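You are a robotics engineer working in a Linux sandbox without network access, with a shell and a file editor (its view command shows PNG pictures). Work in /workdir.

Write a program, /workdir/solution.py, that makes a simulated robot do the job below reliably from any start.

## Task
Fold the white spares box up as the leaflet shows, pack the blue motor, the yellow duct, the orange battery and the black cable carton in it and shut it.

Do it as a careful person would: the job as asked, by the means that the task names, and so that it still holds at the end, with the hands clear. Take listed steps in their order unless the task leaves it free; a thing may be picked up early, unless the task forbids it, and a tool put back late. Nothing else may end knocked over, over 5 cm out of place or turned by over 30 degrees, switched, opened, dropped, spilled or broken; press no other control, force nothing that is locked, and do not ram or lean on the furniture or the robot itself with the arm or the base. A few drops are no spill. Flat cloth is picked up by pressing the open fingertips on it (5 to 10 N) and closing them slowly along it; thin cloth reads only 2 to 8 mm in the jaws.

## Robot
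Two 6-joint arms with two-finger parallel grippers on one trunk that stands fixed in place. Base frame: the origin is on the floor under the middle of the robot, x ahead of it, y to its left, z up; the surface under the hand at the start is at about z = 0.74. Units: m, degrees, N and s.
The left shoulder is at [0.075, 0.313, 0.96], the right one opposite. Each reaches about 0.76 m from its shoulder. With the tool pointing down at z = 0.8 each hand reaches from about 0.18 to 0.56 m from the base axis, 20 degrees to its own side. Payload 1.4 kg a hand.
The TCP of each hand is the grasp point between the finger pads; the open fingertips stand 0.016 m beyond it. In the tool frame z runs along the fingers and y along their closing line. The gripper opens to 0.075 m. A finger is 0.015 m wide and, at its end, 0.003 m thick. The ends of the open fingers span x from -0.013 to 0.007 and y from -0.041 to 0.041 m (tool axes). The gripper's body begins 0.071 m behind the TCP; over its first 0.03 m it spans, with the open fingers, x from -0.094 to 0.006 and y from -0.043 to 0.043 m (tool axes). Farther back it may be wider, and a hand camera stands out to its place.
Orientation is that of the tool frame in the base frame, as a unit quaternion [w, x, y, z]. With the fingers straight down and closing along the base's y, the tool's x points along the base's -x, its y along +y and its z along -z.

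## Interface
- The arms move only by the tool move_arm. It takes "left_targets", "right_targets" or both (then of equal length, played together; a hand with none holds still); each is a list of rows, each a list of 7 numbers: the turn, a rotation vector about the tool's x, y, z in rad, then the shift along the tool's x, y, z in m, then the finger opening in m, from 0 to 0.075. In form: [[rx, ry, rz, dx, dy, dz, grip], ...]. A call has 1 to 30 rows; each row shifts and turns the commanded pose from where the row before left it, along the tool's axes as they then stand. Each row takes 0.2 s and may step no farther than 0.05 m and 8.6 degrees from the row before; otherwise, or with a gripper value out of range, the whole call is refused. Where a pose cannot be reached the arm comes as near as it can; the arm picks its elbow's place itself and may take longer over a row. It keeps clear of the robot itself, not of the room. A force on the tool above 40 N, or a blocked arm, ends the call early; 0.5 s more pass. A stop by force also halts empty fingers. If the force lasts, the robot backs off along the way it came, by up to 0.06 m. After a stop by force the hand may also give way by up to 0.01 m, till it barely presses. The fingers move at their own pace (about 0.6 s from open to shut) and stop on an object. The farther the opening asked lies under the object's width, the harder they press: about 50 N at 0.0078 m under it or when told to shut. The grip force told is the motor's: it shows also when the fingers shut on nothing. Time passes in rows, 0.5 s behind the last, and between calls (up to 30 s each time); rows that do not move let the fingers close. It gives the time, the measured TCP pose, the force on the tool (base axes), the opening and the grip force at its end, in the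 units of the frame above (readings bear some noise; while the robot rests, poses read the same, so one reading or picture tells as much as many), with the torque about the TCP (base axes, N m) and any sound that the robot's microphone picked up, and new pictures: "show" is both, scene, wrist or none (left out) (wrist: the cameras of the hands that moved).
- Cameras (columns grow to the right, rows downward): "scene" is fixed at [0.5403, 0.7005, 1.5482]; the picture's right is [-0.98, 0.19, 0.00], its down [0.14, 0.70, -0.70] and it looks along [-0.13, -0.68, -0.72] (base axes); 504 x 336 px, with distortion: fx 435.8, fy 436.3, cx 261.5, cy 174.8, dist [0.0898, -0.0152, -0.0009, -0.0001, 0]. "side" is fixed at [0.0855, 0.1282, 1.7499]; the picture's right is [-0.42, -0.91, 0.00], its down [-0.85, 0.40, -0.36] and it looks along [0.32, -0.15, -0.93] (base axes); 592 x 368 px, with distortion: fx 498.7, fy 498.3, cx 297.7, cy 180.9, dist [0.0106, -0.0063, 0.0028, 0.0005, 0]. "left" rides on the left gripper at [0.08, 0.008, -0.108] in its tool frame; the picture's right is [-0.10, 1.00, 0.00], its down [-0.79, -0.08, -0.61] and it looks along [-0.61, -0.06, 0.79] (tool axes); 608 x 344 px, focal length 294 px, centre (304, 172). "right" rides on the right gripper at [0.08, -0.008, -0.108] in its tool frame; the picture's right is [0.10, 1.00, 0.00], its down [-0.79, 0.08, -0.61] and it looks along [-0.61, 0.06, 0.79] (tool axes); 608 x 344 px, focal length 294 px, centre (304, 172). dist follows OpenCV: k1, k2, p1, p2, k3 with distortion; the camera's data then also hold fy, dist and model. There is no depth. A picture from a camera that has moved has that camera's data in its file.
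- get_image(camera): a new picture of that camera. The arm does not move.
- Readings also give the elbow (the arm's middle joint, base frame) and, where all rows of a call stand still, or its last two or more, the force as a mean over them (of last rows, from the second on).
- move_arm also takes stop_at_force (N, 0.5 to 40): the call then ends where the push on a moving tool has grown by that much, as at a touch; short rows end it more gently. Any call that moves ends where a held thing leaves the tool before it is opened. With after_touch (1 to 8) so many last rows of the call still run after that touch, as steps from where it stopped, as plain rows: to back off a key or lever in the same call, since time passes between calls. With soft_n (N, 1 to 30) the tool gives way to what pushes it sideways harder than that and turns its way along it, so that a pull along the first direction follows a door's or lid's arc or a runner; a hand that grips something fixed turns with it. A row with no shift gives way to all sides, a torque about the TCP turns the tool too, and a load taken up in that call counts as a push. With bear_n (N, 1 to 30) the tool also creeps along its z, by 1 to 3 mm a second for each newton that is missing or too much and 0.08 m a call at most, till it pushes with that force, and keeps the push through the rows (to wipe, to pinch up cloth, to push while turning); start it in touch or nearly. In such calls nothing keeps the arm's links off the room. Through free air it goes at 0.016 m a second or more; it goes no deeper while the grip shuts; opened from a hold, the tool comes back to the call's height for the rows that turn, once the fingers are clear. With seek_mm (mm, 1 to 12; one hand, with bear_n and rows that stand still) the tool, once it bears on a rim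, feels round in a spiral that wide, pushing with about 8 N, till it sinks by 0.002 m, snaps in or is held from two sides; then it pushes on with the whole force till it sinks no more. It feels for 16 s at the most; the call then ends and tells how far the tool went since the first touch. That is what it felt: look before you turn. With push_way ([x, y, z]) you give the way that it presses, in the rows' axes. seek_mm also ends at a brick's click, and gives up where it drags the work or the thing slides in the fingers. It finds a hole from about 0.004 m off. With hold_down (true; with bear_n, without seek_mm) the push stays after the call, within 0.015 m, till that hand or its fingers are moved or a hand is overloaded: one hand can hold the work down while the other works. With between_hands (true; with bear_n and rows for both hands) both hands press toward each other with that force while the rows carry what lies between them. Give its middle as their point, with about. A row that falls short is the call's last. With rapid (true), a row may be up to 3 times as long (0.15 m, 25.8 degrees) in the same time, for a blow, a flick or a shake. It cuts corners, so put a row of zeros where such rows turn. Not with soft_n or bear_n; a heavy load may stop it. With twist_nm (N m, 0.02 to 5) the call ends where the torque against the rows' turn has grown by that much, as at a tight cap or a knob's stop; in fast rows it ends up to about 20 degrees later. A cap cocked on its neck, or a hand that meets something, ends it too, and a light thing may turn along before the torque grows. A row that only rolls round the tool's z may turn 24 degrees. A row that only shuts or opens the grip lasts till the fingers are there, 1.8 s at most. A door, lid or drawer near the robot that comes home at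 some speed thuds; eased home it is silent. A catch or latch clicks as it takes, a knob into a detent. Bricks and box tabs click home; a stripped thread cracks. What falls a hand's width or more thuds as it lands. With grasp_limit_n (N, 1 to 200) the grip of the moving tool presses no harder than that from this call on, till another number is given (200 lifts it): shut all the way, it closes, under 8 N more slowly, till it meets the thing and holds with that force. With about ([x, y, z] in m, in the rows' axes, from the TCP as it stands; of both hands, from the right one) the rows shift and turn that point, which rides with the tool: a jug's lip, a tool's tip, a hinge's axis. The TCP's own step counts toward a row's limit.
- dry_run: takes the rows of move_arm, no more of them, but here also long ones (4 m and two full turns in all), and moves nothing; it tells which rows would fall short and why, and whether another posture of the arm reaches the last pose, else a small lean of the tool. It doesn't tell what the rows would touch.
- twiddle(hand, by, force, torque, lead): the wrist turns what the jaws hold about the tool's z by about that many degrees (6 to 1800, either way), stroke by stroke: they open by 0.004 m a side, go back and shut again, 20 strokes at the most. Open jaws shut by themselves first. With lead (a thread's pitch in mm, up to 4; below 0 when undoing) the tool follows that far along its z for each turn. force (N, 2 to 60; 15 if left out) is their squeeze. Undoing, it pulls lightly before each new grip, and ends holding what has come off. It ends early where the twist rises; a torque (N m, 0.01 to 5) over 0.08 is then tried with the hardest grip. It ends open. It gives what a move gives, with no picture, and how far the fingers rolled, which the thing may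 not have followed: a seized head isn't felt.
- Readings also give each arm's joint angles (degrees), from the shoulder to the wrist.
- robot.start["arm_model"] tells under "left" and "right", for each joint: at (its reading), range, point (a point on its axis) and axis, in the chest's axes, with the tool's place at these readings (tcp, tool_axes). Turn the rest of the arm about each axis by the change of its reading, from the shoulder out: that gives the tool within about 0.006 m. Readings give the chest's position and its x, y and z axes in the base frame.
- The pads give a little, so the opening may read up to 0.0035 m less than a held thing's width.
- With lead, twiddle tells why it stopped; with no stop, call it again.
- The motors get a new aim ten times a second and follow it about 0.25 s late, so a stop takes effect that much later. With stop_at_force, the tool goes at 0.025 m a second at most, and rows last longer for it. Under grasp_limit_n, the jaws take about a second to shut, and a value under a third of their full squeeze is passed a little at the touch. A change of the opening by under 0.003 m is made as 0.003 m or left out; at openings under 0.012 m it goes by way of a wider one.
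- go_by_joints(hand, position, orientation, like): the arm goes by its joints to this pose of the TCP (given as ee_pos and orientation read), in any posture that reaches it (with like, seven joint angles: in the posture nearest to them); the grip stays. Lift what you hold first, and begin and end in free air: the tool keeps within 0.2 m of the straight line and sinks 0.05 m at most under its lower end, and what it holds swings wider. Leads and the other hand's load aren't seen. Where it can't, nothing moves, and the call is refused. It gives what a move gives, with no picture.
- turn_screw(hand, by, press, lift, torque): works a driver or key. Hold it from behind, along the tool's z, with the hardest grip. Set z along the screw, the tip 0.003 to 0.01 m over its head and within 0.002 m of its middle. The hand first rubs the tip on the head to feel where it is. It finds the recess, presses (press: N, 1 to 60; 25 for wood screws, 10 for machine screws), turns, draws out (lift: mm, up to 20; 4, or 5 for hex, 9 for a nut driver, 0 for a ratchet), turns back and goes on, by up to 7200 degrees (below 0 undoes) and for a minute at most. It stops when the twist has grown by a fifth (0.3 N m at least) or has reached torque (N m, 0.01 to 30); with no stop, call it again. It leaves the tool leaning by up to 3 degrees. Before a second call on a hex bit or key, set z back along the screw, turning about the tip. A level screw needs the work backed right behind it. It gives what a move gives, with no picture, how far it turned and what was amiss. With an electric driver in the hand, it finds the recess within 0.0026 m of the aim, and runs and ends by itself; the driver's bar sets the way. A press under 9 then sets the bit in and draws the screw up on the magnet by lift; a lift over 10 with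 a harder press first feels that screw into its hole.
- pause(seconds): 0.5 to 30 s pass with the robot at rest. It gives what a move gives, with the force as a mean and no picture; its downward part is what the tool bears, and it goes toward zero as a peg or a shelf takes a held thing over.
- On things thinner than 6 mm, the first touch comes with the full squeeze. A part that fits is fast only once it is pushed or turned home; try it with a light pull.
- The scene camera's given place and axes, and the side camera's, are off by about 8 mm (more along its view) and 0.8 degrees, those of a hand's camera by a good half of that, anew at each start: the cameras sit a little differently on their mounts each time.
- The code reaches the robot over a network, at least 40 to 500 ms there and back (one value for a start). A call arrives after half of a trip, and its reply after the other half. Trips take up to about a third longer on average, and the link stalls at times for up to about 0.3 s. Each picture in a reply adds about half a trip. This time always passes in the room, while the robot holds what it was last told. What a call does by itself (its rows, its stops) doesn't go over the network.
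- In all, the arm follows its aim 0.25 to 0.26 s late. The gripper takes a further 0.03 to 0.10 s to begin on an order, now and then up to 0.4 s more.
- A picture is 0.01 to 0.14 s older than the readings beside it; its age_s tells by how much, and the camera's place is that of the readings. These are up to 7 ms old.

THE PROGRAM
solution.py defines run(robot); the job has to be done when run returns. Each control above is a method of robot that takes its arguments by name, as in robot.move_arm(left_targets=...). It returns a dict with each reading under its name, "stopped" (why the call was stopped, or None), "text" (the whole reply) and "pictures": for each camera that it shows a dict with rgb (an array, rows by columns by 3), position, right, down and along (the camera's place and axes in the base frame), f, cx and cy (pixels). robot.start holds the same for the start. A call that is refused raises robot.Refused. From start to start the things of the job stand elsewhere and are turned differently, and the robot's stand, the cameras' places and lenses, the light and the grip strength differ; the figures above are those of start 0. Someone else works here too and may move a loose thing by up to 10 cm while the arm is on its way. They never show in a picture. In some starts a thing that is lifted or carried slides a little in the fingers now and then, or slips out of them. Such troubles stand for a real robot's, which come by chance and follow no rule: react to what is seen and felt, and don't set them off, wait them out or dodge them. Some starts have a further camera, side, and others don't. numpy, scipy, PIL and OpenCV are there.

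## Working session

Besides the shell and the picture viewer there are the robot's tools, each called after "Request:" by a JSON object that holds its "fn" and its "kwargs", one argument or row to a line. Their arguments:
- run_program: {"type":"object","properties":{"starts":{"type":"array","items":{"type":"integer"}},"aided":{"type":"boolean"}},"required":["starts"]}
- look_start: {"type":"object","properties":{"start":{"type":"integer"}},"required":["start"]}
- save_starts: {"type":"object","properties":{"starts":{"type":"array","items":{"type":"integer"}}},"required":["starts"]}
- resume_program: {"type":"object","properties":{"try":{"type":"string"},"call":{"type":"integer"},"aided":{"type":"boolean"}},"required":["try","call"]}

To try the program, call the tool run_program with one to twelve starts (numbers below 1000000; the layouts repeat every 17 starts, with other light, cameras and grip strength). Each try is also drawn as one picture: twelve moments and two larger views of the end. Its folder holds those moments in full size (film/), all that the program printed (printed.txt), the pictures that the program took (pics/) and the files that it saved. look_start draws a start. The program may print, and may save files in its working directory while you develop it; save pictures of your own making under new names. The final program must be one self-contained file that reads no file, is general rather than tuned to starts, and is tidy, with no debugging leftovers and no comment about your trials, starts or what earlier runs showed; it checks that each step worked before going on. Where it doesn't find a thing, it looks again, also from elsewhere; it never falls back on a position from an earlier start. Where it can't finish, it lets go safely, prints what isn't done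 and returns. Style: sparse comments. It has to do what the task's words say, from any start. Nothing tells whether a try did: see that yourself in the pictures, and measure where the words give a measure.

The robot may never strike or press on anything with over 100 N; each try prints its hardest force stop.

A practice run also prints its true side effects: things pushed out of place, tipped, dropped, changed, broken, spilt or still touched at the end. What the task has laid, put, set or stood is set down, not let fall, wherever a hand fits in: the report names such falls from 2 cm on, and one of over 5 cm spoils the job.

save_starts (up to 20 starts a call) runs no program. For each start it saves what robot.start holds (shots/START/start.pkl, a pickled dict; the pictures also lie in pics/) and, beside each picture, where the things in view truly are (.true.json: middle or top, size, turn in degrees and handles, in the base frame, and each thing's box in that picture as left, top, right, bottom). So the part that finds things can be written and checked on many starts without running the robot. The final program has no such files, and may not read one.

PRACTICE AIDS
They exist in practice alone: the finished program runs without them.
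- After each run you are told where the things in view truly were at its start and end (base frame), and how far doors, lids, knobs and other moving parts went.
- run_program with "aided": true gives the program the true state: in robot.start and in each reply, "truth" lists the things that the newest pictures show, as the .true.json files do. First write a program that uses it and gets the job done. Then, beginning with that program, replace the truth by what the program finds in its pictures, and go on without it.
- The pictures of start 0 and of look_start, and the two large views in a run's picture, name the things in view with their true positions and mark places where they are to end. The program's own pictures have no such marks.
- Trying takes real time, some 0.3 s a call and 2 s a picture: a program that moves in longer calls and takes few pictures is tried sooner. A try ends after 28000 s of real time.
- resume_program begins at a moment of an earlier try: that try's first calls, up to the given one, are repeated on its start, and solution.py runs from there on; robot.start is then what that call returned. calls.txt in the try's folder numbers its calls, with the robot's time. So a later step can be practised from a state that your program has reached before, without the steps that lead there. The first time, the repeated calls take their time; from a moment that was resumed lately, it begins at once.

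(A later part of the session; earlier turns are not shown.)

```bash
cd /workdir && cat src/f_survey.py src/h_job.py
```

```text
# ---- finding the blank, and learning from it where the cameras and the fingertips truly lie ----

HAND_ERROR = np.array([1, 1, 1, 3.5, 1.2, 2, 12, 10, 6, 0.3, 0.4, 0.1, 4, 4, 5, 0.5, 0.5, 0.5])
EYE_ERROR = np.array([8, 8, 12, 0.8, 0.8, 0.8])
PEEPS = [(-40, 90, 190, -30, 20, 0), (0, 150, 120, 0, 10, -30), (20, 70, 130, -80, 10, 0), (-30, 10, 150, -60, 30, 15),
         (-10, 80, 120, 50, 0, -10), (30, 130, 110, -100, 30, 0), (-20, -20, 130, -15, 5, -10), (50, 60, 170, -20, 30, 0)]


def slid(box, x):
    return box.moved(box.pose @ shift(x[0], x[1], 0) @ turn(Z, x[2]))


def find_blank(views):
    """The flat blank as each fixed camera has it, if any shows it."""
    found = []
    for view in views:
        for box in search([view], Box(spot(400, 0)), range(0, 360, 5))[:3]:
            x, _ = refine([view], lambda x: (slid(box, x), [view.eye]), np.zeros(3), np.array([10., 10, 5]), (6, 4, 2))
            found.append((support(view, slid(box, x))[1].sum(), slid(box, x)))
    score, box = max(found, key=lambda pair: pair[0])
    return box if score > 110 else None


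def fingertips(views):
    """The pixels of the two open fingertips, which stand still in the hand's pictures."""
    bright = cv2.GaussianBlur(np.max([view.rgb.max(2) for view in views], axis=0), (0, 0), 0.6)
    tips = []
    for u, v in views[0].pixels(at(views[0].hand.pose(views[0].q), OPEN_TIPS)).astype(int):
        window = cv2.resize(bright[v - 30:v + 40, u - 35:u + 35], None, fx=8, fy=8)
        dark = window < (np.percentile(window[-150:], 10) + np.median(window[:100])) / 2
        labels = cv2.connectedComponents(np.uint8(dark))[1]
        rows, columns = np.nonzero(labels == np.bincount(labels[-1][dark[-1]], minlength=2).argmax())
        end = (rows > rows.min() + 8) & (rows < rows.min() + 32)
        tips.append(((columns[end].mean() + 0.5) / 8 + u - 35.5, rows.min() / 8 + v - 30.5))
    return np.array(tips)


OPEN_TIPS = np.array([(9.5, -39, 0), (9.5, 39, 0)])


def lined_up(view, box):
    """The camera's pose, tilted and panned so that the blank lies near its edges in the picture."""
    found = edges(view, box)
    shifts = np.array(list(np.ndindex(21, 21))) * 5. - 50
    uv = found.uv + shifts[:, None]
    inside, outside = (view.sample(view.white, uv + s * found.normals) for s in (-5, 5))
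    u, v = shifts[np.nan_to_num((inside - outside) / (inside + 20)).clip(-0.2, 0.3).sum(1).argmax()]
    return view.eye @ turn(np.array([v, -u, 0]) / view.focal[0], np.degrees(1))


def calibrate(rig, views, blank):
    told, shares = dict(rig.eyes), {rig.left: slice(3, 21), rig.right: slice(21, 39)}
    own = {hand: [view for view in views if view.hand is hand] for hand in rig.hands}
    tips = {hand: fingertips(own[hand]) for hand in rig.hands}

    def model(x):
        for hand, share in shares.items():
            hand.correct(x[share])
        rig.eyes = {name: eye @ nudge(error) for (name, eye), error in zip(told.items(), x[39:].reshape(-1, 6))}
        return slid(blank, x), [view.hand.eye(view.q) if view.hand else rig.eyes[view.name] for view in used]

    def tip_misses():
        return np.ravel([2 * (own[hand][0].pixels(OPEN_TIPS, hand.camera) - tips[hand]) for hand in rig.hands])

    sigma = np.r_[20, 20, 3, HAND_ERROR, HAND_ERROR, np.tile(EYE_ERROR, len(told))]
    used = [view for view in views if not view.hand]
    x, _ = refine(used, model, np.zeros(len(sigma)), sigma, (14, 10, 6, 3, 2), tip_misses)
    box = slid(blank, x)
    for hand, share in shares.items():
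        for view in own[hand]:
            start = lined_up(view, box)
            refine([view], lambda e: (box, [start @ nudge(e)]), np.zeros(6), np.array([15., 15, 15, 3, 3, 3]), (16, 10, 6, 3))
        weights = [max(support(view, box)[1].sum(), 0) / 100 for view in own[hand]]

        def off(errors):
            hand.correct(errors)
            gone = [inv(view.eye) @ hand.eye(view.q) for view in own[hand]]
            return np.r_[np.ravel([w * np.r_[T[:3, 3] / 4, spin(T)] for T, w in zip(gone, weights)]), errors / HAND_ERROR / 2]

        x[share] = least_squares(off, np.zeros(18), loss='cauchy').x
    used = views
    x, _ = refine(used, model, x, sigma, (8, 5, 3, 2, 2), tip_misses)
    rig.box = slid(blank, x)
    for hand in rig.hands:
        hand.goal = Way(hand.pose(), hand.grip)
    for view in views:
        view.hide()
    return x


def wide(hand):
    return Way(tool((240, 480 * hand.side, 950), 0, 10), 75)


def survey(rig):
    views = [rig.view(name, rig.robot.start['pictures'][name]) for name in rig.eyes]
    for out in (0, 110):
        rig.travel({h: shift(0, out * h.side, 0) @ wide(h).pose for h in rig.hands})
        views += [rig.view(name) for name in rig.eyes]
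        blank = find_blank(views)
        if blank:
            break
    rig.expect(blank, 'the flat box is not to be seen')
    middle = np.clip(at(blank.pose, (0, 45, 0)), (330, -60, TABLE), (410, 60, TABLE))
    for hand in rig.hands:
        for x, y, z, yaw, lean, roll in PEEPS:
            pose = tool(middle + (x, y * hand.side, z), yaw * hand.side, lean, roll * hand.side)
            rig.travel({hand: Way(hand.pose(hand.nearest(pose)), 75), rig.other(hand): wide(rig.other(hand))})
            rig.pause(0.5)
            views.append(rig.view(hand.name))
        views += [rig.view(name) for name in rig.eyes]
    SURVEY(rig, views)
    calibrate(rig, views, blank)
    rig.room = Room(views, rig.box)
    for name in reversed(KINDS):
        rig.parts[name] = find_part(rig, views, name) or seek(rig, name)
    rig.room = Room(views, rig.box, rig.parts.values())


def seek(rig, name):
    """Looks for a part from more places."""
    for x, y in ((330, 300), (330, -300), (460, 250), (460, -250), (300, 120), (300, -120), (280, 420), (280, -420)):
        hand = rig.left if y > 0 else rig.right
        rig.travel({hand: hand.pose(hand.nearest(tool((x, y, TABLE + 210), 0, 10))), rig.other(hand): wide(rig.other(hand))})
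        rig.pause(0.5)
        part = find_part(rig, [rig.view(camera) for camera in (*rig.eyes, hand.name)], name)
        if part:
            return part
    raise Trouble(f'the {name} is not to be seen')


# ---- seeing how the box stands ----

SPANS = {'side': (0, 110), 'ear': (-60, 120), 'wall': (0, 100), 'top': (0, 90), 'lid': (-5, 100), 'wing': (0, 110), 'flap': (0, 110)}
LOOKOUTS = [(-60, 230, 165, -25, 15, -12), (-90, 280, 200, -30, 15, -12), (-90, 340, 240, -35, 20, -15), (-90, 420, 240, -45, 25, -15)]


def lookout(rig, hand):
    for x, y, z, yaw, lean, roll in LOOKOUTS:
        place = (np.clip(rig.box.pose[0, 3] + x, 285, 380), y * hand.side + rig.box.pose[1, 3].clip(-40, 40), TABLE + z)
        q = hand.nearest(tool(place, yaw * hand.side, lean, roll * hand.side))
        if rig.clearance({hand: (q, 0), rig.other(hand): (rig.other(hand).joints(wide(rig.other(hand)).pose), 0)}) > 40:
            break
    return Way(hand.pose(q), 0)


def credit(views, box):
    """For each panel, how many of its edges the pictures bear out, less those that they gainsay, and how many they show."""
    panels, marks = map(np.concatenate, zip(*(support(view, box, 2) for view in views)))
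    return np.bincount(panels, marks, len(NAMES)), np.bincount(panels, minlength=len(NAMES))


def fitted_box(rig, views, box, radii):
    """The box, moved and bent to fit the pictures."""
    eyes = [view.hand.eye(view.q) if view.hand else rig.eyes[view.name] for view in views]
    loose = [8 if name in rig.doubt else 0.1 if name in rig.fixed else 1.5 for name in box.angles]
    sigma = np.r_[12, 12, 4, loose, np.tile([0.5, 0.5, 0.5, 0.1, 0.1, 0.1], len(views))]

    def model(x):
        bent = box.bent({name: angle + more for (name, angle), more in zip(box.angles.items(), x[3:])})
        return slid(bent, x), [eye @ nudge(error) for eye, error in zip(eyes, x[17:].reshape(-1, 6))]

    return model(refine(views, model, np.zeros(len(sigma)), sigma, radii)[0])[0]


def sighted(rig, views, guess):
    """The box that fits the pictures best, beginning from a guess, and the share of its edges that they bear out."""
    box = fitted_box(rig, views, guess, (9, 5, 3))
    for name in rig.doubt:
        marks, counts = credit(views, box)
        if marks[NAMES.index(name)] < 0.75 * counts[NAMES.index(name)] + 2:
            bent = [box.bent({name: angle}) for angle in range(*SPANS[name.split()[-1]], 5)]
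            best = max(bent, key=lambda box: credit(views, box)[0].sum())
            box = max(box, fitted_box(rig, views, best, (5, 3)), key=lambda box: credit(views, box)[0].sum())
    box = fitted_box(rig, views, box, (2,))
    marks, counts = credit(views, box)
    return box, marks.sum() / (counts.sum() + 20)


def seen_box(rig, views, guess):
    box, share = sighted(rig, views, guess)
    if share < 0.6:
        yaw = where(guess.pose)[2]
        found = [sighted(rig, views, rough) for rough in search(views, guess, yaw + np.arange(-60, 61, 5))[:2]]
        box, share = max([(box, share)] + found, key=lambda pair: pair[1])
    return box, share


def approach(rig, ends):
    """Takes hands to where their work begins, and sees that nobody has moved the box meanwhile."""
    rig.travel(ends)
    if not rig.rehearsing:
        views = [rig.view(name) for name in (*rig.eyes, *(hand.name for hand in ends))]
        PEEKED(rig, views)


def look(rig):
    if rig.rehearsing:
        rig.doubt = ()
        return
    rig.travel({hand: lookout(rig, hand) for hand in rig.hands})
    rig.pause(0.5)
    views = [rig.view(name) for name in (*rig.eyes, 'left', 'right')]
    guess = rig.box
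    box, share = seen_box(rig, views, guess)
    box = LOOKED(rig, views, guess, box, share)
    rig.box, rig.doubt = box, ()
    for name in rig.parts:
        rig.parts[name] = find_part(rig, views, name) or rig.parts[name]
    return views


# ---- carrying the parts ----

def sight(rig, hand, name):
    if rig.rehearsing:
        return rig.parts[name]
    rig.pause(0.5)
    part = find_part(rig, [rig.view(camera) for camera in (*rig.eyes, hand.name)], name)
    rig.parts[name] = part or seek(rig, name)
    rig.expect(part, f'the {name} is not where it was')
    return part


def fit_in(rig, hand):
    """Rehearses whether the fingers and their load fit between the box's walls and what is packed."""
    if rig.rehearsing:
        balls = np.vstack([*hand.body()[:2], np.c_[at(hand.pose(), hand.load[:, :3]), hand.load[:, 3]]])
        balls = balls[balls[:, 2] > TABLE + 12]
        things = [rig.box, *(Part(name, rig.box.pose @ pose) for name, pose in rig.packed.items())]
        rig.need(0.3 + min((thing.distance(balls[:, :3]) - balls[:, 3]).min() for thing in things) / 5, 'the fingers would not fit')


def pick(rig, name, hand, yaw, lean):
    was = rig.parts[name]
    width = was.size[1]
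    grip = tool(at(was.pose, 7 * Z), yaw, lean)
    rig.travel({hand: up(grip @ shift(0, 0, -35), 35, min(width + 36, 75)), rig.other(hand): wide(rig.other(hand))})
    part = sight(rig, hand, name)
    moved = where(part.pose) - where(was.pose)
    rig.expect(np.hypot(*moved[:2]) < 15 and (part.round or abs(wrap(moved[2], 180)) < 12), f'the {name} has moved')
    grip = shift(*moved[:2], 0) @ grip
    rig.held = name
    close_in(rig, hand, up(grip, 30))
    rig.move({hand: [grip]}, 100)
    fit_in(rig, hand)
    rig.squeeze(hand, width - 7)
    rig.expect(-4.5 < hand.gap - width < 5, f'the fingers missed the {name}')
    points = Part(name, inv(tool(7 * Z, 0, lean))).points()
    hand.load = np.c_[points, np.zeros(len(points))]
    return grip


def boxed(rig, pose):
    return (np.abs(at(inv(rig.box.pose), pose[:3, 3])[:2]) < (95, 52)).all()


def put(rig, hand, name, end):
    """Carries a part low and sets it down; in the box, round ones are then drawn clear of where the wings come down."""
    inside = boxed(rig, end)
    lift(rig, hand, height=56 if inside or boxed(rig, hand.goal.pose) else 25)
    rig.travel({hand: up(end, 56 if inside else 25)})
    rig.settle(hand)
    rig.expect(hand.gap > hand.grip + 2, f'the {name} has slipped out')
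    rig.move({hand: [up(end, 8)]}, 80)
    rig.move({hand: [Way(end, None, -1.5 * Z)]}, 30)
    NOTE(rig, 'down', (hand.pose() - end)[:3, 3], hand.gap)
    rig.expect((hand.pose() - end)[2, 3] < 8, f'something is under the {name}')
    fit_in(rig, hand)
    if inside and rig.parts[name].round:
        rig.move({hand: [Way(shift(6 * unit((rig.box.pose - end)[:3, 3] * (1, 1, 0))) @ end, None, -0.5 * Z)]}, 30)
    rig.move({hand: [hand.goal._replace(grip=KINDS[name].size[1] + 9)]}, 30)
    hand.load = np.zeros((0, 4))
    lift(rig, hand)


def carry(rig, name, hand, yaw, lean, target):
    start = pick(rig, name, hand, yaw, lean)
    try:
        put(rig, hand, name, target @ tool(7 * Z, 0, lean))
    except Trouble:
        if len(hand.load) and hand.gap > hand.grip + 2 and not rig.rehearsing:
            put(rig, hand, name, start)
        raise
    rig.parts[name], rig.held = Part(name, target), None


def takes(rig, name, leans):
    """Hands and angles with which a part can be picked up; the jaws turn a bar that lies askew between them."""
    part = rig.parts[name]
    for lean in leans:
        for hand in sorted(rig.hands, key=lambda h: -h.side * part.pose[1, 3]):
            ahead = heading(part.pose[:3, 3] - hand.shoulder)
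            along = ahead + wrap(where(part.pose)[2] - ahead, 180)
            yaws = ([ahead + a for a in (0, 25, -25, 50, -50, 80, -80)] if part.round else
                    [a + b for b in (0, 15, -15, 30, -30) for a in (along, along + 180)])
            how = rig.choose(pick, [(name, hand, yaw, lean) for yaw in yaws])
            if how:
                yield how


def pack(rig, name):
    x, y, yaw = KINDS[name].berth
    ends, turns = ((x, -x), (0, 180, 20, -20, 160, 200)) if rig.parts[name].round else ((x,), (0, 180))
    berths = [rig.box.pose @ shift(x, y, CARD) @ turn(Z, yaw + more) for more in turns for x in ends]
    rig.do(carry, ((*take, berth) for take in takes(rig, name, (10, 0, 20)) for berth in berths))
    part = sight(rig, min(rig.hands, key=lambda h: abs(h.goal.pose[1, 3])), name)
    pose = inv(rig.box.pose) @ part.pose
    NOTE(rig, 'packed', where(pose))
    rig.expect(boxed(rig, part.pose), f'the {name} is not in the box')
    rig.packed[name] = pose
    del rig.parts[name]


def park(rig, name, balls):
    """Sets a part down on bare table, clear of the balls; tells whether it could."""
    part, clear = rig.parts[name], np.ones(GRID.shape[:2], np.uint8)
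    for ball, square in zip(balls, (balls[:, 3] + 12) ** 2 - (balls[:, 2] - TABLE - part.size[2]).clip(0) ** 2):
        if square > 0:
            cv2.circle(clear, tuple(map(int, cell(ball)[::-1])), round(np.sqrt(square) / CELL), 0, -1)
    spare = np.min([CELL * cv2.distanceTransform(clear, cv2.DIST_L2, 5), rig.room.apart - 15, apart_from(rig.box) - 10]
                   + [apart_from(other) - 20 for other in rig.parts.values() if other is not part], 0) - part.size[0] / 2
    free = rig.room.bare & rig.room.bears(FLOOR, 15 + part.size[0] / 2) & (spare > 5)

    def ways():
        for take in takes(rig, name, (10, 0, 20, 30, -20, 40, 48, -30)):
            hand, places = take[1], GRID[::4, ::4][free[::4, ::4]]
            reach = np.linalg.norm(places - hand.shoulder[:2], axis=1)
            cost = np.abs(reach - 340) + 0.6 * np.linalg.norm(places - part.pose[:2, 3], axis=1) - 4 * spare[cell(places)].clip(0, 20)
            for place in places[np.argsort(cost + 1e4 * (reach > 470))][:min(25, (reach <= 470).sum())]:
                yield *take, spot(*place, heading(place - hand.shoulder[:2]))

    how = rig.choose(carry, ways())
    if how:
        carry(rig, *how)
    return bool(how)


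# ---- the job ----

TRIES = 12
Step = namedtuple('Step', 'what done skill homes')


def stations(rig, homes):
    """Places for the box about those that suit a step, the nearest first."""
    now = where(rig.box.pose)
    offsets = (np.array(list(np.ndindex(9, 5, 5))) - (4, 2, 2)) * (22, 28, 10)
    places = np.vstack([home + offsets for home in homes])
    cost = np.linalg.norm(np.tile(offsets, (len(homes), 1)) * (1, 1, 2.5), axis=1)
    cost += 0.3 * np.linalg.norm(np.c_[places[:, :2] - now[:2], 2.5 * wrap(places[:, 2] - now[2])], axis=1)
    return [spot(*place) for place in places[np.argsort(cost)]]


def advance(rig, step):
    """Does a step where the box stands, or moves the box toward a place where it can be done."""
    def there(rig, station):
        stand(rig, station)
        step.skill(rig)

    yaw = where(rig.box.pose)[2]
    here = any(abs(wrap(home[2] - yaw)) < 32 for home in step.homes) and rig.rehearse(step.skill)[0]
    places = stations(rig, step.homes) if here < 0.35 else []
    for _ in range(4):
        how = rig.choose(there, [(place,) for place in places])
        if how is None or rig.rehearse(there, *how)[0] < here + 0.15:
            break
        move = mover(rig, *how)
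        if move:
            NOTE(rig, 'move to', where(how[0]), move[0].__name__, move[1][1:])
            move[0](rig, *move[1])
            return look(rig)
        places = [place for place in places if np.abs(place - how[0])[:2, 3].max() > 25]
    if not here:
        raise Cramped(f'there is no room to {step.what}')
    NOTE(rig, step.what, here)
    step.skill(rig)


def fold_in_thought(rig):
    rig.parts = {}
    for step in FOLDING[max(rig.stage - 1, 0):]:
        for _ in range(6):
            if step.homes and not step.done(rig):
                advance(rig, step)


def make_room(rig):
    """Parks the parts that would be in the way of the folding, or lie too far off to be packed."""
    balls = np.vstack([np.zeros((1, 4)), *rig.rehearse(fold_in_thought)[1]])
    awkward = [name for name, part in rig.parts.items()
               if (part.distance(balls[:, :3]) - balls[:, 3]).min() < 10 or not any(takes(rig, name, (10, 0, 20)))]
    NOTE(rig, 'awkward', awkward)
    for name in 2 * awkward:
        if name in awkward and park(rig, name, balls):
            NOTE(rig, 'parked', name, where(rig.parts[name].pose))
            awkward.remove(name)
    rig.tidy = True


def bent(least, *names):
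    return lambda rig: min(rig.box.angles[name] for name in names) >= least


ACROSS, ALONG = [(392, 10, -90), (392, 10, 90)], [(390, -10, 0)]
FOLDING = [
    Step('make room', lambda rig: rig.tidy, make_room, None),
    Step('raise the sides', bent(88, *SIDES), fold_sides, ACROSS),
    *(Step(f'fold in the ears of the {side}', bent(85, *ears(side)), lambda rig, side=side: rig.do(fold_ears, [(side, 0), (side, 15), (side, 28)]),
           ACROSS) for side in SIDES),
    Step('roll in the front wall', bent(80, 'front wall'), fold_front, ALONG),
    Step('raise the lid', bent(22, 'back wall'), raise_lid, ALONG),
    Step('fold the left wing', bent(85, WINGS[0]), lambda rig: rig.do(fold_wing, [(WINGS[0], a) for a in (24, 30, 18)]), [(436, -55, 0)]),
    Step('fold the right wing', bent(85, WINGS[1]), lambda rig: rig.do(fold_wing, [(WINGS[1], a) for a in (30, 24, 36)]), [(365, -30, 32)]),
    Step('fold the flap', bent(40, 'flap'), lambda rig: rig.do(fold_flap, [(35,), (25,), (45,)]), [(380, 0, -15)])]
JOB = [
    Step('find the box and the parts', lambda rig: len(rig.parts) == len(KINDS), survey, None),
    *FOLDING,
    *(Step(f'pack the {name}', lambda rig, name=name: name in rig.packed, partial(pack, name=name), [(385, 30, -75)]) for name in KINDS),
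    Step('shut the lid', bent(82, 'back wall', 'lid'), shut_lid, [(390, -10, 20)])]


def let_go(rig):
    """Eases off, opens the fingers and draws both hands back."""
    for hand in sorted(rig.hands, key=lambda h: h.goal.force[2], reverse=True):
        pose, grip = hand.pose(), min(hand.gap + 14 * (hand.gap > hand.grip + 0.5), 75)
        back = pose @ shift(0, 0, -40)
        for way in (Way(pose), Way(pose, grip), back, up(back, 40).pose):
            with suppress(Trouble):
                if pose[2, 3] < TABLE + 160:
                    rig.move({hand: [way if isinstance(way, Way) else hand.pose(hand.nearest(way))]}, 100)
        hand.load = np.zeros((0, 4))
    rig.held = None


def finish(rig, step):
    """Works at a step till it is seen to be done; tells whether it is."""
    trouble = None
    for _ in range(TRIES):
        try:
            if trouble and rig.stage:
                look(rig)
                if isinstance(trouble, Cramped):
                    make_room(rig)
            MARK(rig)
            if step.done(rig):
                return True
            trouble = None
            advance(rig, step) if step.homes else step.skill(rig)
        except Trouble as error:
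            trouble = error
            print(f'Trying to {step.what}: {trouble}.')
            let_go(rig)
    return False


def run(robot):
    rig = RESUMED(robot)
    while rig.stage < len(JOB) and finish(rig, JOB[rig.stage]):
        rig.stage += 1
    with suppress(Trouble):
        rig.travel({hand: wide(hand) for hand in rig.hands})
    undone = [step.what for step in JOB[rig.stage:]]
    print('Not done: ' + ', '.join(undone) + '.' if undone else 'The box is folded, packed and shut.')
```

```bash
cd /workdir && sed -n 1,300p src/g_skills.py
```

```text
# ---- grips and presses ----

def opposite(name):
    return name.replace('left', 'right') if 'left' in name else name.replace('right', 'left')


def ears(side):
    return side.replace('side', 'front ear'), side.replace('side', 'back ear')


def moment(name, angle):
    """What it takes to bend a crease, in N mm."""
    length = {'side': 112, 'ear': 36, 'wing': 96, 'flap': 183}[name.split()[-1]]
    return length * np.interp(angle, [0, 15, 90], [0, 1.1, 1.4])


def fingers(crease, slant, place, gap=0, force=np.zeros(3), offset=0):
    """Fingers that close across a crease and slant toward it; the point so far outward of their middle lies at place."""
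    flip = 1 if crease[0, 0] < 0 else -1
    R = (crease @ turn(X, -slant))[:3, :3] @ np.diag([flip, -flip, -1])
    arm = -flip * offset * R[:, 1]
    return Way(frame(R, place - arm), gap, force, np.cross(arm, force))


def felt(hand, frame_, offset=0):
    """Where that point of the fingers has got to, in a crease's frame."""
    out = np.sign(hand.pose()[:3, 1] @ frame_[:3, 1])
    return at(inv(frame_), hand.touch((0, out * offset, 0)))


def close_in(rig, hand, way):
    rig.move({hand: [way]}, 180)
    rig.settle(hand)


def lift(rig, *hands, height=70):
    rig.move({h: [Way(h.goal.pose), up(h.goal, height)] for h in hands}, 200)


def press(rig, presses, force):
    rig.move({h: [up(way, 8)] for h, way in presses.items()}, 160)
    rig.move({h: [way, way._replace(force=-5 * Z)] for h, way in presses.items()}, 22)
    rig.move({h: [way._replace(force=-force * Z)] for h, way in presses.items()}, 80)
    PRESSED(rig, presses)


def work(rig, hand, ways, speed):
    """Moves one hand while the other, pressing the box down, leans against its push."""
    held = rig.other(hand).goal
    rig.move({hand: ways, rig.other(hand): [held._replace(force=held.force * Z - 0.7 * way.force * [1, 1, 0]) for way in ways]}, speed)


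def wall_grip(box, name, flip, lean=0, along=0):
    crease = box.crease(name) @ shift(0, 0, 3.4 * (name == 'front wall'))
    return crease @ frame(np.array([[flip, 0, 0], [0, 0, -1], [0, flip, 0]]), (along, 19, 0)) @ turn(Y, -lean)


def pinch(rig, hand, pose, thickness):
    close_in(rig, hand, up(pose, 28))
    rig.move({hand: [pose]}, 100)
    tips = np.vstack(hand.body()[:2])
    rig.need((rig.box.distance(tips[:, :3], set(NAMES) - set(BACK_EARS)) - tips[:, 3]).min() / 15 + 9 * (not rig.rehearsing), 'an ear is in the way')
    rig.squeeze(hand, 0)
    rig.expect(-1.2 < hand.gap - thickness < 2.5, 'the fingers missed the wall')


def hold_front(rig, start):
    """The right hand takes the rolled wall, while the left goes to where it starts."""
    grip = wall_grip(rig.box, 'front wall', 1)
    approach(rig, {rig.left: start, rig.right: up(grip, 55, 28)})
    pinch(rig, rig.right, grip, 8.5)
    return grip


def release(rig, hand):
    pose = hand.goal.pose
    rig.move({hand: [Way(pose), Way(pose, 24), up(pose, 55, 24)]}, 160)


# ---- moving the box ----

def stand(rig, pose):
    """Takes the box to stand there, if there is room."""
    rim = np.c_[rig.box.rim()[::2], np.zeros(len(RIM[::2]))]
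    before = rig.room_round(rim)
    rig.box = rig.box.moved(pose)
    rim[:, :3] = rig.box.rim()[::2]
    rig.need(rig.room_round(rim) / np.clip(before, 1, 15) + 0.2 * (before < 3), 'the box would touch something')
    rig.need(rig.room.bears(pose[:3, 3], 55), 'the box would hang off the table')


def trail(start, end, share, bow):
    return [shift(bow * sin(180 * t), 0, 0) @ blend(start, end, t) for t in np.linspace(0, share, 9)[1:]]


def shove(rig, poses, spread, lean):
    """Slides the flat blank under a fingertip of each hand."""
    start, half = rig.box.pose, poses[len(poses) // 2]
    points = np.array([(x, y, CARD) for x in range(-90, 91, 10) for y in range(-80, 191, 10)])
    points = points[np.all([rig.room.bears(at(pose, points), 15) for pose in (start, *poses)], 0)]
    rig.need(len(points) > 1, 'the box hangs off the table')
    grips = {}
    for hand in rig.hands:
        place = min(at(half, points), key=lambda p: np.linalg.norm(p[:2] - (370, half[1, 3] / 2 + spread * hand.side)))
        grips[hand] = inv(half) @ tool(place + 0.08 * lean * Z, -45 * hand.side, lean)
    approach(rig, {h: up(start @ grip, 70, 0) for h, grip in grips.items()})
    press(rig, {h: Way(start @ grip) for h, grip in grips.items()}, 5)
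    for pose in poses:
        stand(rig, pose)
    rig.move({h: [Way(b @ grip, 0, 2.2 * unit((b @ grip - a @ grip)[:3, 3]) - 5 * Z) for a, b in zip([start] + poses, poses)]
              for h, grip in grips.items()}, 100)
    rig.move({h: [Way(h.pose(), 0, -3 * Z), up(h.pose(), 70)] for h in rig.hands}, 160)


def swing(rig, poses, hand, name, flip, lean):
    """Draws the box along by a wall that stands."""
    grip = wall_grip(rig.box, name, flip, lean)
    approach(rig, {hand: up(grip, 55, 28), rig.other(hand): wide(rig.other(hand))})
    pinch(rig, hand, grip, 2 if name in SIDES else 8.5)
    haul(rig, hand, poses)
    rig.settle(hand)
    release(rig, hand)


def haul(rig, hand, poses, torque=np.zeros(3)):
    grip = inv(rig.box.pose) @ hand.goal.pose
    for some in [[pose] for pose in poses] if rig.rehearsing else [poses]:
        stand(rig, some[-1])
        rig.move({hand: [Way(pose @ grip, 0, 0 * Z, torque) for pose in some]}, 110)


def mover(rig, station):
    """A skill and a way to bring the box to a station, or a part of the way there."""
    start, angles = rig.box.pose, rig.box.angles
    walls = ['front wall'] if angles['front wall'] > 80 else [name for name in SIDES if angles[name] > 70]
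    most = 1 if walls else min(1, 50 / (abs(spin(inv(start) @ station)[2]) + 1), 110 / np.linalg.norm((station - start)[:3, 3] + 1))
    for share in (most, 0.6 * most, 0.35 * most):
        for bow in (0, -40, 40):
            poses = trail(start, station, share, bow)
            if rig.rehearse(lambda rig: [stand(rig, pose) for pose in poses])[0]:
                ways = ([(poses, hand, name, flip, lean) for lean in (15, 30, 0, 40) for hand in rig.hands for name in walls for flip in (1, -1)]
                        or [(poses, spread, lean) for lean in (0, 10, 20) for spread in (120, 150, 90)])
                how = rig.choose(swing if walls else shove, ways)
                if how:
                    return swing if walls else shove, how
                break
    return None


# ---- folding ----

def prise_side(rig, name):
    """Holds a side flap down and tips the rest of the blank up by the far edge, which leaves the flap a little raised."""
    crease, far = rig.box.hinge(name), rig.box.hinge(opposite(name))
    hand, holder, hold = rig.facing(far), rig.facing(crease), fingers(crease, 15, at(crease, (0, 21, 1.5)))

    def way(angle, out, height, inward=0, across=0, down=0):
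        edge = far @ turn(X, angle, (0, -203, 0))
        for slant in range(10, 50, 2):
            way = fingers(edge, slant, at(edge, (0, out, height)), 30, edge[:3, :3] @ (0, -inward, across) - down * Z, 15)
            if hand.joints(way.pose)[3] < LIMITS[3, 1] - 6:
                return way
        return way

    approach(rig, {hand: up(way(0, 50, 0), 65), holder: up(hold, 65)})
    rig.doubt = SIDES
    press(rig, {holder: hold}, 20)
    close_in(rig, hand, way(0, 50, 6))
    rig.move({hand: [way(0, 50, -1.5), way(0, 49, -1.5, down=5)]}, 25)
    height = felt(hand, far, 15)[2]
    work(rig, hand, [way(0, 41.5, height, 4.5, 0, 2)], 20)
    NOTE(rig, 'edge', felt(hand, far, 15), height)
    work(rig, hand, [way(angle, 41.5, height, 3.5, 0.5) for angle in range(5, 36, 5)], 60)
    NOTE(rig, 'top', felt(hand, far @ turn(X, 35, (0, -203, 0)), 15))
    work(rig, hand, [way(angle, 41.5, height, 2.5) for angle in (25, 15, 5)] + [way(3, 54, height)], 100)
    lift(rig, hand, holder)
    rig.box = rig.box.bent({name: 9})


def tip_box(rig, name, wall, flip, lean, back):
    """Does the same for a panel by a wall that stands."""
    crease = rig.box.hinge(name)
    holder, hold = rig.facing(crease), fingers(crease, 35, at(crease, (20 * (name in FRONT), 25, 3)))
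    hand, start = rig.other(holder), rig.box.pose
    grip = shift(-back * crease[:3, 1]) @ wall_grip(rig.box, wall, flip, lean)
    poses = [crease @ turn(X, -angle) @ inv(crease) @ start for angle in range(0, 46, 9)]
    approach(rig, {hand: up(grip, 55, 28), holder: up(hold, 65)})
    rig.doubt = FRONT + BACK_EARS if name in FRONT else SIDES
    pinch(rig, hand, grip, 2)
    press(rig, {holder: hold}, 20)
    haul(rig, hand, poses[1:], -250 * crease[:3, 0])
    haul(rig, hand, poses[4:2:-1])
    rig.move({holder: [hold, up(hold.pose @ shift(0, 0, -40), 50)]}, 200)
    haul(rig, hand, poses[2::-1])
    release(rig, hand)
    rig.box = rig.box.bent({name: 12})


def tips(name):
    return [(name, wall, flip, lean, back) for lean in (40, 30, 15, 0) for back in ((15, 3) if name in FRONT else (0,))
            for wall in SIDES if wall != name for flip in (1, -1)]


def raise_side(rig, name):
    """Card springs back, so the side is pushed far over and held there."""
    crease, far, start = rig.box.hinge(name), rig.box.hinge(opposite(name)), rig.box.angles[name]
    hand, holder, hold = rig.facing(crease), rig.facing(far), fingers(far, 25, at(far, (0, -52, 1.5)))

    def flat(out, height, inward=0, down=0):
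        return fingers(crease, 32, at(crease, (0, out, height)), 30, -inward * crease[:3, 1] - down * Z, 15)

    def arc(angle, load=1, back=0):
        flap, out = crease @ turn(X, angle), np.interp(angle, [15, 45], [32, 27])
        force = 0.9 * moment(name, angle) / np.interp(angle, [50, 70], [41, out]) + np.interp(angle, [130, 143, 156], [0, 7, 10])
        place = at(flap, (0, out + back, np.interp(angle, [90, 150], [-1.5, -3])))
        return fingers(crease, np.interp(angle, [45, 90], [32, 6]), place, 30, load * force * flap[:3, 2], 15)

    entry = flat(52, 7) if start < 25 else arc(start - 12, 0, 28)
    approach(rig, {hand: up(entry, 55), holder: up(hold, 65)})
    rig.doubt = [name, *ears(name)]
    press(rig, {holder: hold}, 24)
    close_in(rig, hand, entry)
    if start < 25:
        rig.move({hand: [flat(51, 0), flat(50, -1, 0, 4), flat(33, -1, 2, 2)]}, 25)
        NOTE(rig, 'scoop', felt(hand, crease, 15))
    else:
        rig.move({hand: [arc(start - 12, 0)]}, 60)
    work(rig, hand, [arc(angle) for angle in (15, 30, 45, 60, 75, 90, 105, 120, 132, 143, 150, 156) if angle > start - 10], 60)
    NOTE(rig, 'over', felt(hand, crease, 15))
    rig.pause(3)
    work(rig, hand, [arc(angle, (angle - 82) / 80) for angle in (130, 110, 92, 82)] + [up(arc(74, 0), 50)], 100)
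    lift(rig, holder)
    rig.box = rig.box.bent({name: 91} | dict.fromkeys(ears(name), -38))


def fold_sides(rig):
    for name in SIDES:
        if rig.box.angles[name] < 5:
            rig.do(tip_box, tips(name)) if rig.box.angles[opposite(name)] > 70 else rig.do(prise_side, [(name,)])
            look(rig)
            rig.expect(rig.box.angles[name] >= 5, f'the {name} still lies flat')
    for name in SIDES:
        if rig.box.angles[name] < 88:
            rig.do(raise_side, [(name,)])
            look(rig)


def turn_ear(rig, hand, name, also, lean):
    """Pinches the near ear and turns it with the wrist."""
    box, now = rig.box, rig.box.angles[name]

    def way(angle, gap=0, height=0, torque=0):
        ear = box.bent({name: angle}).crease(name)
        sense = np.sign(ear[2, 0])
        grip = ear @ frame(np.array([[0, 0, -sense], [-1, 0, 0], [0, sense, 0]]), (sense * (2 + height), 34 + 0.35 * lean, 0))
        return Way(grip @ turn(Y, -lean), gap, 0 * Z, torque * ear[:3, 0])

    def astride(angle, height):
        return Way(frame(way(angle).pose[:3, :3], way(now, 0, height).pose[:3, 3]), min(28 + 0.7 * (angle - now), 75))

    start = next((a for a in np.arange(now, now + 76, 2) if hand.slack(astride(a, 55)) > 5), now + 76)
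    also(astride(start, 55))
    close_in(rig, hand, astride(start, 25))
    rig.move({hand: [astride(start, 0), way(start, 22)]}, 80)
    rig.squeeze(hand, 0)
    rig.expect(0.8 < hand.gap < 5, f'the fingers missed the {name}')
    rig.move({hand: [way(a, 0, 0, moment(name, a)) for a in np.linspace(start, 158, 8)[1:]]}, 100)
    rig.pause(3)
    rig.move({hand: [way(a, 0, 0, 0.8 * (a - 88)) for a in (135, 112, 90)] + [way(90, 25), way(90, 25, 55)]}, 100)
    rig.box = box.bent({name: 88})


def crimp_ear(rig, hand, name, also):
    """Sweeps the far ear round with one finger and squeezes it against its side."""
    hinge, now = rig.box.hinge(name), rig.box.angles[name]

    def way(inward, out, gap=36, height=0):
        return Way(tool(at(hinge, (0, out, inward - gap / 2)) + height * Z, heading(hinge[:3, 1])), gap)

    first = min(47 * sin(now) - 18, 24) if now < 60 else 24
    also(way(first, 24, 36, 55))
    close_in(rig, hand, way(first, 24, 36, 25))
    rig.move({hand: [way(first, 24), way(25, 24), way(25, 0), way(24, -6, 26.5), way(24, -20, 26.5)]}, 70)
    rig.move({hand: [way(8, -20, 9)]}, 30)
    rig.pause(2)
    NOTE(rig, 'crimp', hand.gap)
    rig.move({hand: [way(24, -20, 26), way(24, -4, 26), way(25, 8), way(25, 8, 36, 55)]}, 50)
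    rig.box = rig.box.bent({name: 93})


def fold_ears(rig, side, lean):
    far = rig.box.hinge(opposite(side))
    holder, hold = rig.facing(far), fingers(far, 20, at(far, (0, -42, 1.5)))
    hand = rig.other(holder)

    def go(way):
        if holder.goal.force.any():
            return rig.travel({hand: way})
```

```bash
cd /workdir && sed -n 300,540p src/g_skills.py
```

```text
            return rig.travel({hand: way})
        approach(rig, {hand: way, holder: up(hold, 65)})
        press(rig, {holder: hold}, 22)

    rig.doubt = [side, *ears(side)]
    for name, skill in zip(sorted(ears(side), key=lambda name: rig.box.hinge(name)[0, 3]), (partial(turn_ear, lean=lean), crimp_ear)):
        if rig.box.angles[name] < 85:
            skill(rig, hand, name, go)
    lift(rig, holder)
    look(rig)


# wall's angle, curl of its top, place on the inner wall, slant, gap, push across, push inward, finger's thickness
ROLL = [(20, 5, 27, 35, 0, 1.5, 1.5, 3), (40, 15, 27, 35, 0, 2.5, 1, 3), (65, 15, 28, 32, 10, 2.8, 0.5, 3), (85, 15, 30, 30, 30, 3, 0, 3),
        (92, 30, 30, 28, 44, 5, 0, 3), (90, 55, 30, 28, 44, 7, 0, 3), (90, 80, 30, 25, 42, 7.5, 1, 1.5), (90, 105, 30, 12, 38, 7, 5, 0),
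        (90, 125, 30, 0, 34, 6, 9, 0)]
ROLLED = dict(zip(FRONT, (89.4, 82, 97))) | dict.fromkeys(SIDES + FRONT_EARS, 90)


def roll_front(rig):
    """One finger raises the front wall and curls its end over, the other ends outside it; then both squeeze it home."""
    box, hand, holder = rig.box, rig.right, rig.left
    crease, back = box.hinge('front wall'), box.hinge('back wall')
    hold = fingers(back, 35, at(back, (-25, -44, 3)))

    def way(wall, curl, out, slant, gap, across=0, inward=0, thickness=3, height=-1.5):
        top = np.interp(curl, [0, 26, 103], [0, 13, 90])
        inner = box.bent(dict(zip(FRONT, (wall, top, curl - top)))).crease('inner wall')
        return fingers(crease, slant, at(inner, (0, out, height)), gap, across * inner[:3, 2] - inward * crease[:3, 1], -gap / 2 - thickness)

    def astride(gap, height, down):
        return fingers(crease, 0, at(crease, (0, 1.5, height - 1.5)), gap, -down * Z, gap / 2)._replace(torque=0 * Z)

    approach(rig, {hand: up(way(0, 0, 54, 35, 0), 65), holder: up(hold, 65)})
    rig.doubt = FRONT + BACK_EARS
    press(rig, {holder: hold}, 24)
    close_in(rig, hand, way(0, 0, 54, 35, 0, height=12))
    rig.move({hand: [way(0, 0, 50, 35, 0, height=6), way(0, 0, 30, 35, 0, 0, 1, height=6)]}, 50)
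    NOTE(rig, 'scoop', felt(hand, crease))
    work(rig, hand, [way(*key) for key in ROLL], 60)
    NOTE(rig, 'curl', felt(hand, crease), hand.gap)
    rig.move({hand: [astride(29, 14, 10)]}, 40)
    for down in (10, 14, 18):
        rig.move({hand: [astride(29, 4, down)]}, 40)
        NOTE(rig, 'down', felt(hand, crease))
        if felt(hand, crease)[2] < 6.5:
            break
    rig.move({hand: [astride(29, 4, 3)]}, 100)
    rig.move({hand: [astride(9, 4, 3)._replace(grip=0)]}, 30)
    rig.squeeze(hand, 0)
    NOTE(rig, 'squeezed', felt(hand, crease), hand.gap)
    if 6 < hand.gap < 14 or rig.rehearsing:
        latch(rig, hand)
    rig.squeeze(hand, 24 if rig.box.angles['front wall'] > 80 else 60)
    lift(rig, hand, height=75)
    lift(rig, holder)


def latch(rig, hand):
    """A light grip drags the inner wall down till its tabs click into their slots."""
    seat, rig.heard = rig.box.pose @ tool((0, -55.5, 6)), 'click' * rig.rehearsing
    for grip in (15, 19, 12):
        rig.squeeze(hand, 20)
        rig.move({hand: [up(seat, 13, 20)]}, 60)
        rig.squeeze(hand, 0, grip)
        NOTE(rig, 'light', felt(hand, rig.box.pose), hand.gap)
        for down in (14, 21, 28):
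            rig.move({hand: [Way(seat, 0, -down * Z)]}, 40)
            NOTE(rig, 'latch', felt(hand, rig.box.pose), hand.gap)
            if 'click' in rig.heard or felt(hand, seat)[2] > -1:
                break
        rig.move({hand: [Way(seat, 0, -3 * Z)]}, 100)
        if 'click' in rig.heard:
            rig.box, rig.doubt, rig.fixed = rig.box.bent(ROLLED), BACK_EARS, ROLLED
            return
    rig.box = rig.box.bent(dict(zip(FRONT, (45, 40, 45))))


def fold_front(rig):
    if rig.box.angles['front wall'] < 7:
        rig.do(tip_box, tips('front wall'))
        look(rig)
        rig.expect(rig.box.angles['front wall'] >= 7, 'the front wall still lies flat')
    rig.do(roll_front)
    look(rig)


def tuck_ears(rig):
    """Pushes back ears in that have crept out over the back wall's crease, where they would jam it."""
    hand, crease = rig.left, rig.box.hinge('back wall')
    for name in BACK_EARS:
        if rig.box.angles[name] < 87:
            x = -70 if 'left' in name else 60
            outside, inside = (fingers(crease, 25, at(crease, (x, y, 18)), 0, force * crease[:3, 1]) for y, force in ((26, 0), (-24, -2)))
            rig.travel({hand: up(outside, 55)}) if rig.right.goal.grip == 0 and rig.right.goal.pose[2, 3] < TABLE + 30 else hold_front(rig, up(outside, 55))
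            rig.doubt = BACK_EARS
            close_in(rig, hand, up(outside, 25))
            rig.move({hand: [outside, inside, outside, up(outside, 55)]}, 70)
            rig.box = rig.box.bent({name: 92})
    release(rig, rig.right)
    look(rig)


def raise_lid(rig):
    """One hand lifts the box so that the other gets under the flap and swings the lid up."""
    if not bent(87, *BACK_EARS)(rig):
        return tuck_ears(rig)
    hand, holder, crease = rig.left, rig.right, rig.box.hinge('back wall')

    def way(angle, out, slant=40, across=0, inward=0, height=-1.5):
        lid = crease @ turn(X, angle)
        return fingers(crease, slant, at(lid, (0, out, height)), 0, lid[:3, :3] @ (0, -inward, across), -3)._replace(torque=0 * Z)

    grip = hold_front(rig, up(way(0, 200), 65))
    rig.doubt = TOP + BACK_EARS
    rig.move({holder: [up(grip, 28)]}, 100)
    close_in(rig, hand, way(0, 200, height=8))
    rig.move({hand: [way(0, 172, height=8), way(8, 172, 40, 0, 1)]}, 60)
    rig.move({holder: [up(grip, 5)]}, 100)
    rig.move({holder: [Way(grip, 0, -10 * Z)]}, 30)
    rig.move({hand: [way(a, 170 - 0.15 * max(a - 60, 0), 40 - 0.3 * max(a - 80, 0), 1.5, np.interp(a, [20, 60], [1, 0]))
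                     for a in range(10, 111, 10)]}, 120)
    rig.pause(2)
    rig.move({hand: [way(a, 170) for a in (100, 80, 60, 50)] + [way(48, 215)]}, 160)
    rig.box = rig.box.bent({'back wall': 45, 'lid': 11})
    release(rig, holder)
    look(rig)


def fold_wing(rig, name, slant):
    box, hand = rig.box, rig.left
    sense = 1 if 'left' in name else -1

    def way(angle, gap=0, torque=0, back=0):
        wing = box.bent({name: angle}).crease(name)
        grip = wing @ frame(np.array([[0, 0, -sense], [-1, 0, 0], [0, sense, 0]]), (25 * sense, 27, 0)) @ turn(Y, slant)
        return Way(grip @ shift(0, 0, -back), gap, 0 * Z, torque * wing[:3, 0])

    now = box.angles[name]
    start = next((a for a in np.arange(now, now + 28, 2) if min(hand.slack(way(a, 0, 0, back)) for back in (0, 50)) > 5), now + 28)
    rig.need(hand.slack(way(158)) / 5, 'the left hand cannot turn so far')
    grip = hold_front(rig, way(start, 50, 0, 50))
    rig.doubt = [*TOP, name]
    rig.move({rig.right: [Way(grip, 0, -10 * Z)]}, 60)
    close_in(rig, hand, way(start, 50, 0, 25))
    rig.move({hand: [way(start, 50), way(start, 8)]}, 80)
    rig.squeeze(hand, 0)
    rig.expect(0.8 < hand.gap < 5, f'the fingers missed the {name}')
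    rig.move({hand: [way(a, 0, moment(name, a) * (1 + 0.05 * max(a - 140, 0)))
                     for a in (30, 45, 60, 80, 100, 120, 140, 150, 158) if a > start]}, 100)
    NOTE(rig, 'wing', hand.gap)
    rig.pause(3)
    rig.move({hand: [way(a, 0, 1.8 * (a - 86)) for a in (135, 112, 90)] + [way(90, 16), way(90, 16, 0, 50)]}, 100)
    rig.box = box.bent({name: 90})
    release(rig, rig.right)
    look(rig)


def fold_flap(rig, lean):
    box, hand = rig.box, rig.left

    def way(angle, gap=0, torque=0, back=0):
        give = np.interp(angle, [0, 70], [0, 10])
        flap = box.bent({'flap': angle} | {name: box.angles[name] - give for name in TOP[:2]}).crease('flap')
        grip = flap @ frame(np.array([[-1, 0, 0], [0, 0, -1], [0, -1, 0]]), (0, 14, 0)) @ turn(Y, -lean)
        return Way(grip @ shift(0, 0, -back), gap, 0 * Z, torque * flap[:3, 0])

    start = box.angles['flap']
    grip = hold_front(rig, way(start, 50, 0, 50))
    rig.doubt = TOP + WINGS
    rig.move({rig.right: [Way(grip, 0, -10 * Z)]}, 60)
    close_in(rig, hand, way(start, 50, 0, 30))
    rig.move({hand: [way(start, 50), way(start, 8)]}, 80)
    rig.squeeze(hand, 0)
    rig.expect(0.8 < hand.gap < 5, 'the fingers missed the flap')
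    rig.move({hand: [way(a, 0, moment('flap', a)) for a in (20, 40, 60, 80, 100, 112) if a > start]}, 100)
    rig.move({hand: [way(a, 0, 4 * (a - 56)) for a in (94, 76, 58)] + [way(58, 40), way(58, 40, 0, 50)]}, 100)
    rig.box = box.bent({'back wall': 34, 'lid': 8, 'flap': 52})
    release(rig, rig.right)
    look(rig)


def shut_lid(rig):
    """The left hand brings the lid over and presses it down; the flat of the right fingers guides the flap in behind the front wall."""
    box, hand, guide = rig.box, rig.left, rig.right
    back, front = box.hinge('back wall'), box.hinge('front wall')

    def on_lid(wall, angle, out, gap, slant, push=0, inward=0, off=0):
        lid = box.bent({'back wall': wall, 'lid': angle}).crease('lid')
        top = fingers(back, slant, at(lid, (0, out, -1.5 - off)), gap, push * lid[:3, 2], -gap / 2)
        rear = fingers(back, slant, 0 * Z, gap, -inward * back[:3, 1], gap / 2)
        return top._replace(force=top.force + rear.force, torque=top.torque + rear.torque)

    def astride(ajar, push, inward=0, loose=0):
        slant = np.interp(ajar, [0, 10], [22, 34]) - loose
        return on_lid(90, 90 - ajar, 58, min((58 * cos(ajar) + 1.5 + loose) / cos(slant), 75), slant, push, inward)

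    def fence(out, height, slant=10, inward=0):
        pose = front @ shift(0, out, height - 1.5) @ turn(X, -slant) @ frame(-np.array([Y, X, Z])) @ shift(-9.5, 0, 0)
        return Way(pose, 20, -inward * front[:3, 1])

    def lower(ajar, pushes, inward=0, loose=0):
        for push in pushes:
            rig.move({hand: [astride(ajar, push, inward, loose)]}, 50)
            _, y, z = felt(hand, back, -hand.gap / 2)
            NOTE(rig, 'lower', push, heading([-y, z - 42.6]), felt(hand, back, hand.gap / 2), at(inv(front), guide.touch((9.5, 0, 0))))
            if heading([-y, z - 42.6]) < ajar + 3:
                return
        rig.expect(False, 'the lid will not go down')

    wall, angle = box.angles['back wall'], box.angles['lid']
    out, over = np.interp(wall + angle, [60, 85], [92, 40]), max(26, angle + 4)
    entry = on_lid(wall, angle, out + 38, 0, 40, off=25)
    approach(rig, {hand: up(entry, 30), guide: fence(16, 70, 25)})
    rig.doubt = TOP
    rig.move({hand: [entry, on_lid(wall, angle, out, 0, 40, off=15)], guide: [fence(16, 28, 25), fence(3, 28, 25)]}, 120)
    rig.box = box.bent({'back wall': 90, 'lid': 90, 'flap': 90})
    rig.move({hand: [on_lid(wall + (90 - wall) * t, angle + (over - angle) * t, out + (min(out, 72) - out) * t, 60 * t * t, 40, 1.5 * t)
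                     for t in (0.35, 0.7, 1)] + [on_lid(90, max(over + 4, 48), 58, 75, min(30, 74 - over), 3.5)]}, 90)
    lower(22, (3, 6, 10), 0, 15)
    rig.move({guide: [fence(28, 28, 25), fence(28, 51, 25), fence(28, 51)], hand: [astride(22, 3, 0, loose) for loose in (15, 8, 0)]}, 120)
    rig.settle(guide)
    for out, force in ((4, 2), (-10, 5), (-12, 7), (-13, 10), (-14, 13)):
        rig.move({guide: [fence(out, 51, 10, force)], hand: [astride(22, 3, 0.5 * force)]}, 40)
        depth = at(inv(front), guide.touch((9.5, 0, 0)))[1] + felt(hand, back, hand.gap / 2)[1] - 1.5
        NOTE(rig, 'tuck', force, depth, felt(hand, back, -hand.gap / 2), felt(hand, back, hand.gap / 2), at(inv(front), guide.touch((9.5, 0, 0))))
        if out < 0 and depth < -10:
            break
    lower(10, (8, 12, 17, 22), 0.5 * force)
    rig.move({guide: [fence(0, 51), fence(60, 65)], hand: [astride(8, 11), astride(6, 11, 0, 4)]}, 60)
    lower(-2, (10, 15, 21), 0, 6)
    rig.move({hand: [astride(-2, 0, 0, 8), up(astride(-2, 0, 0, 10), 70)]}, 80)
    look(rig)
```

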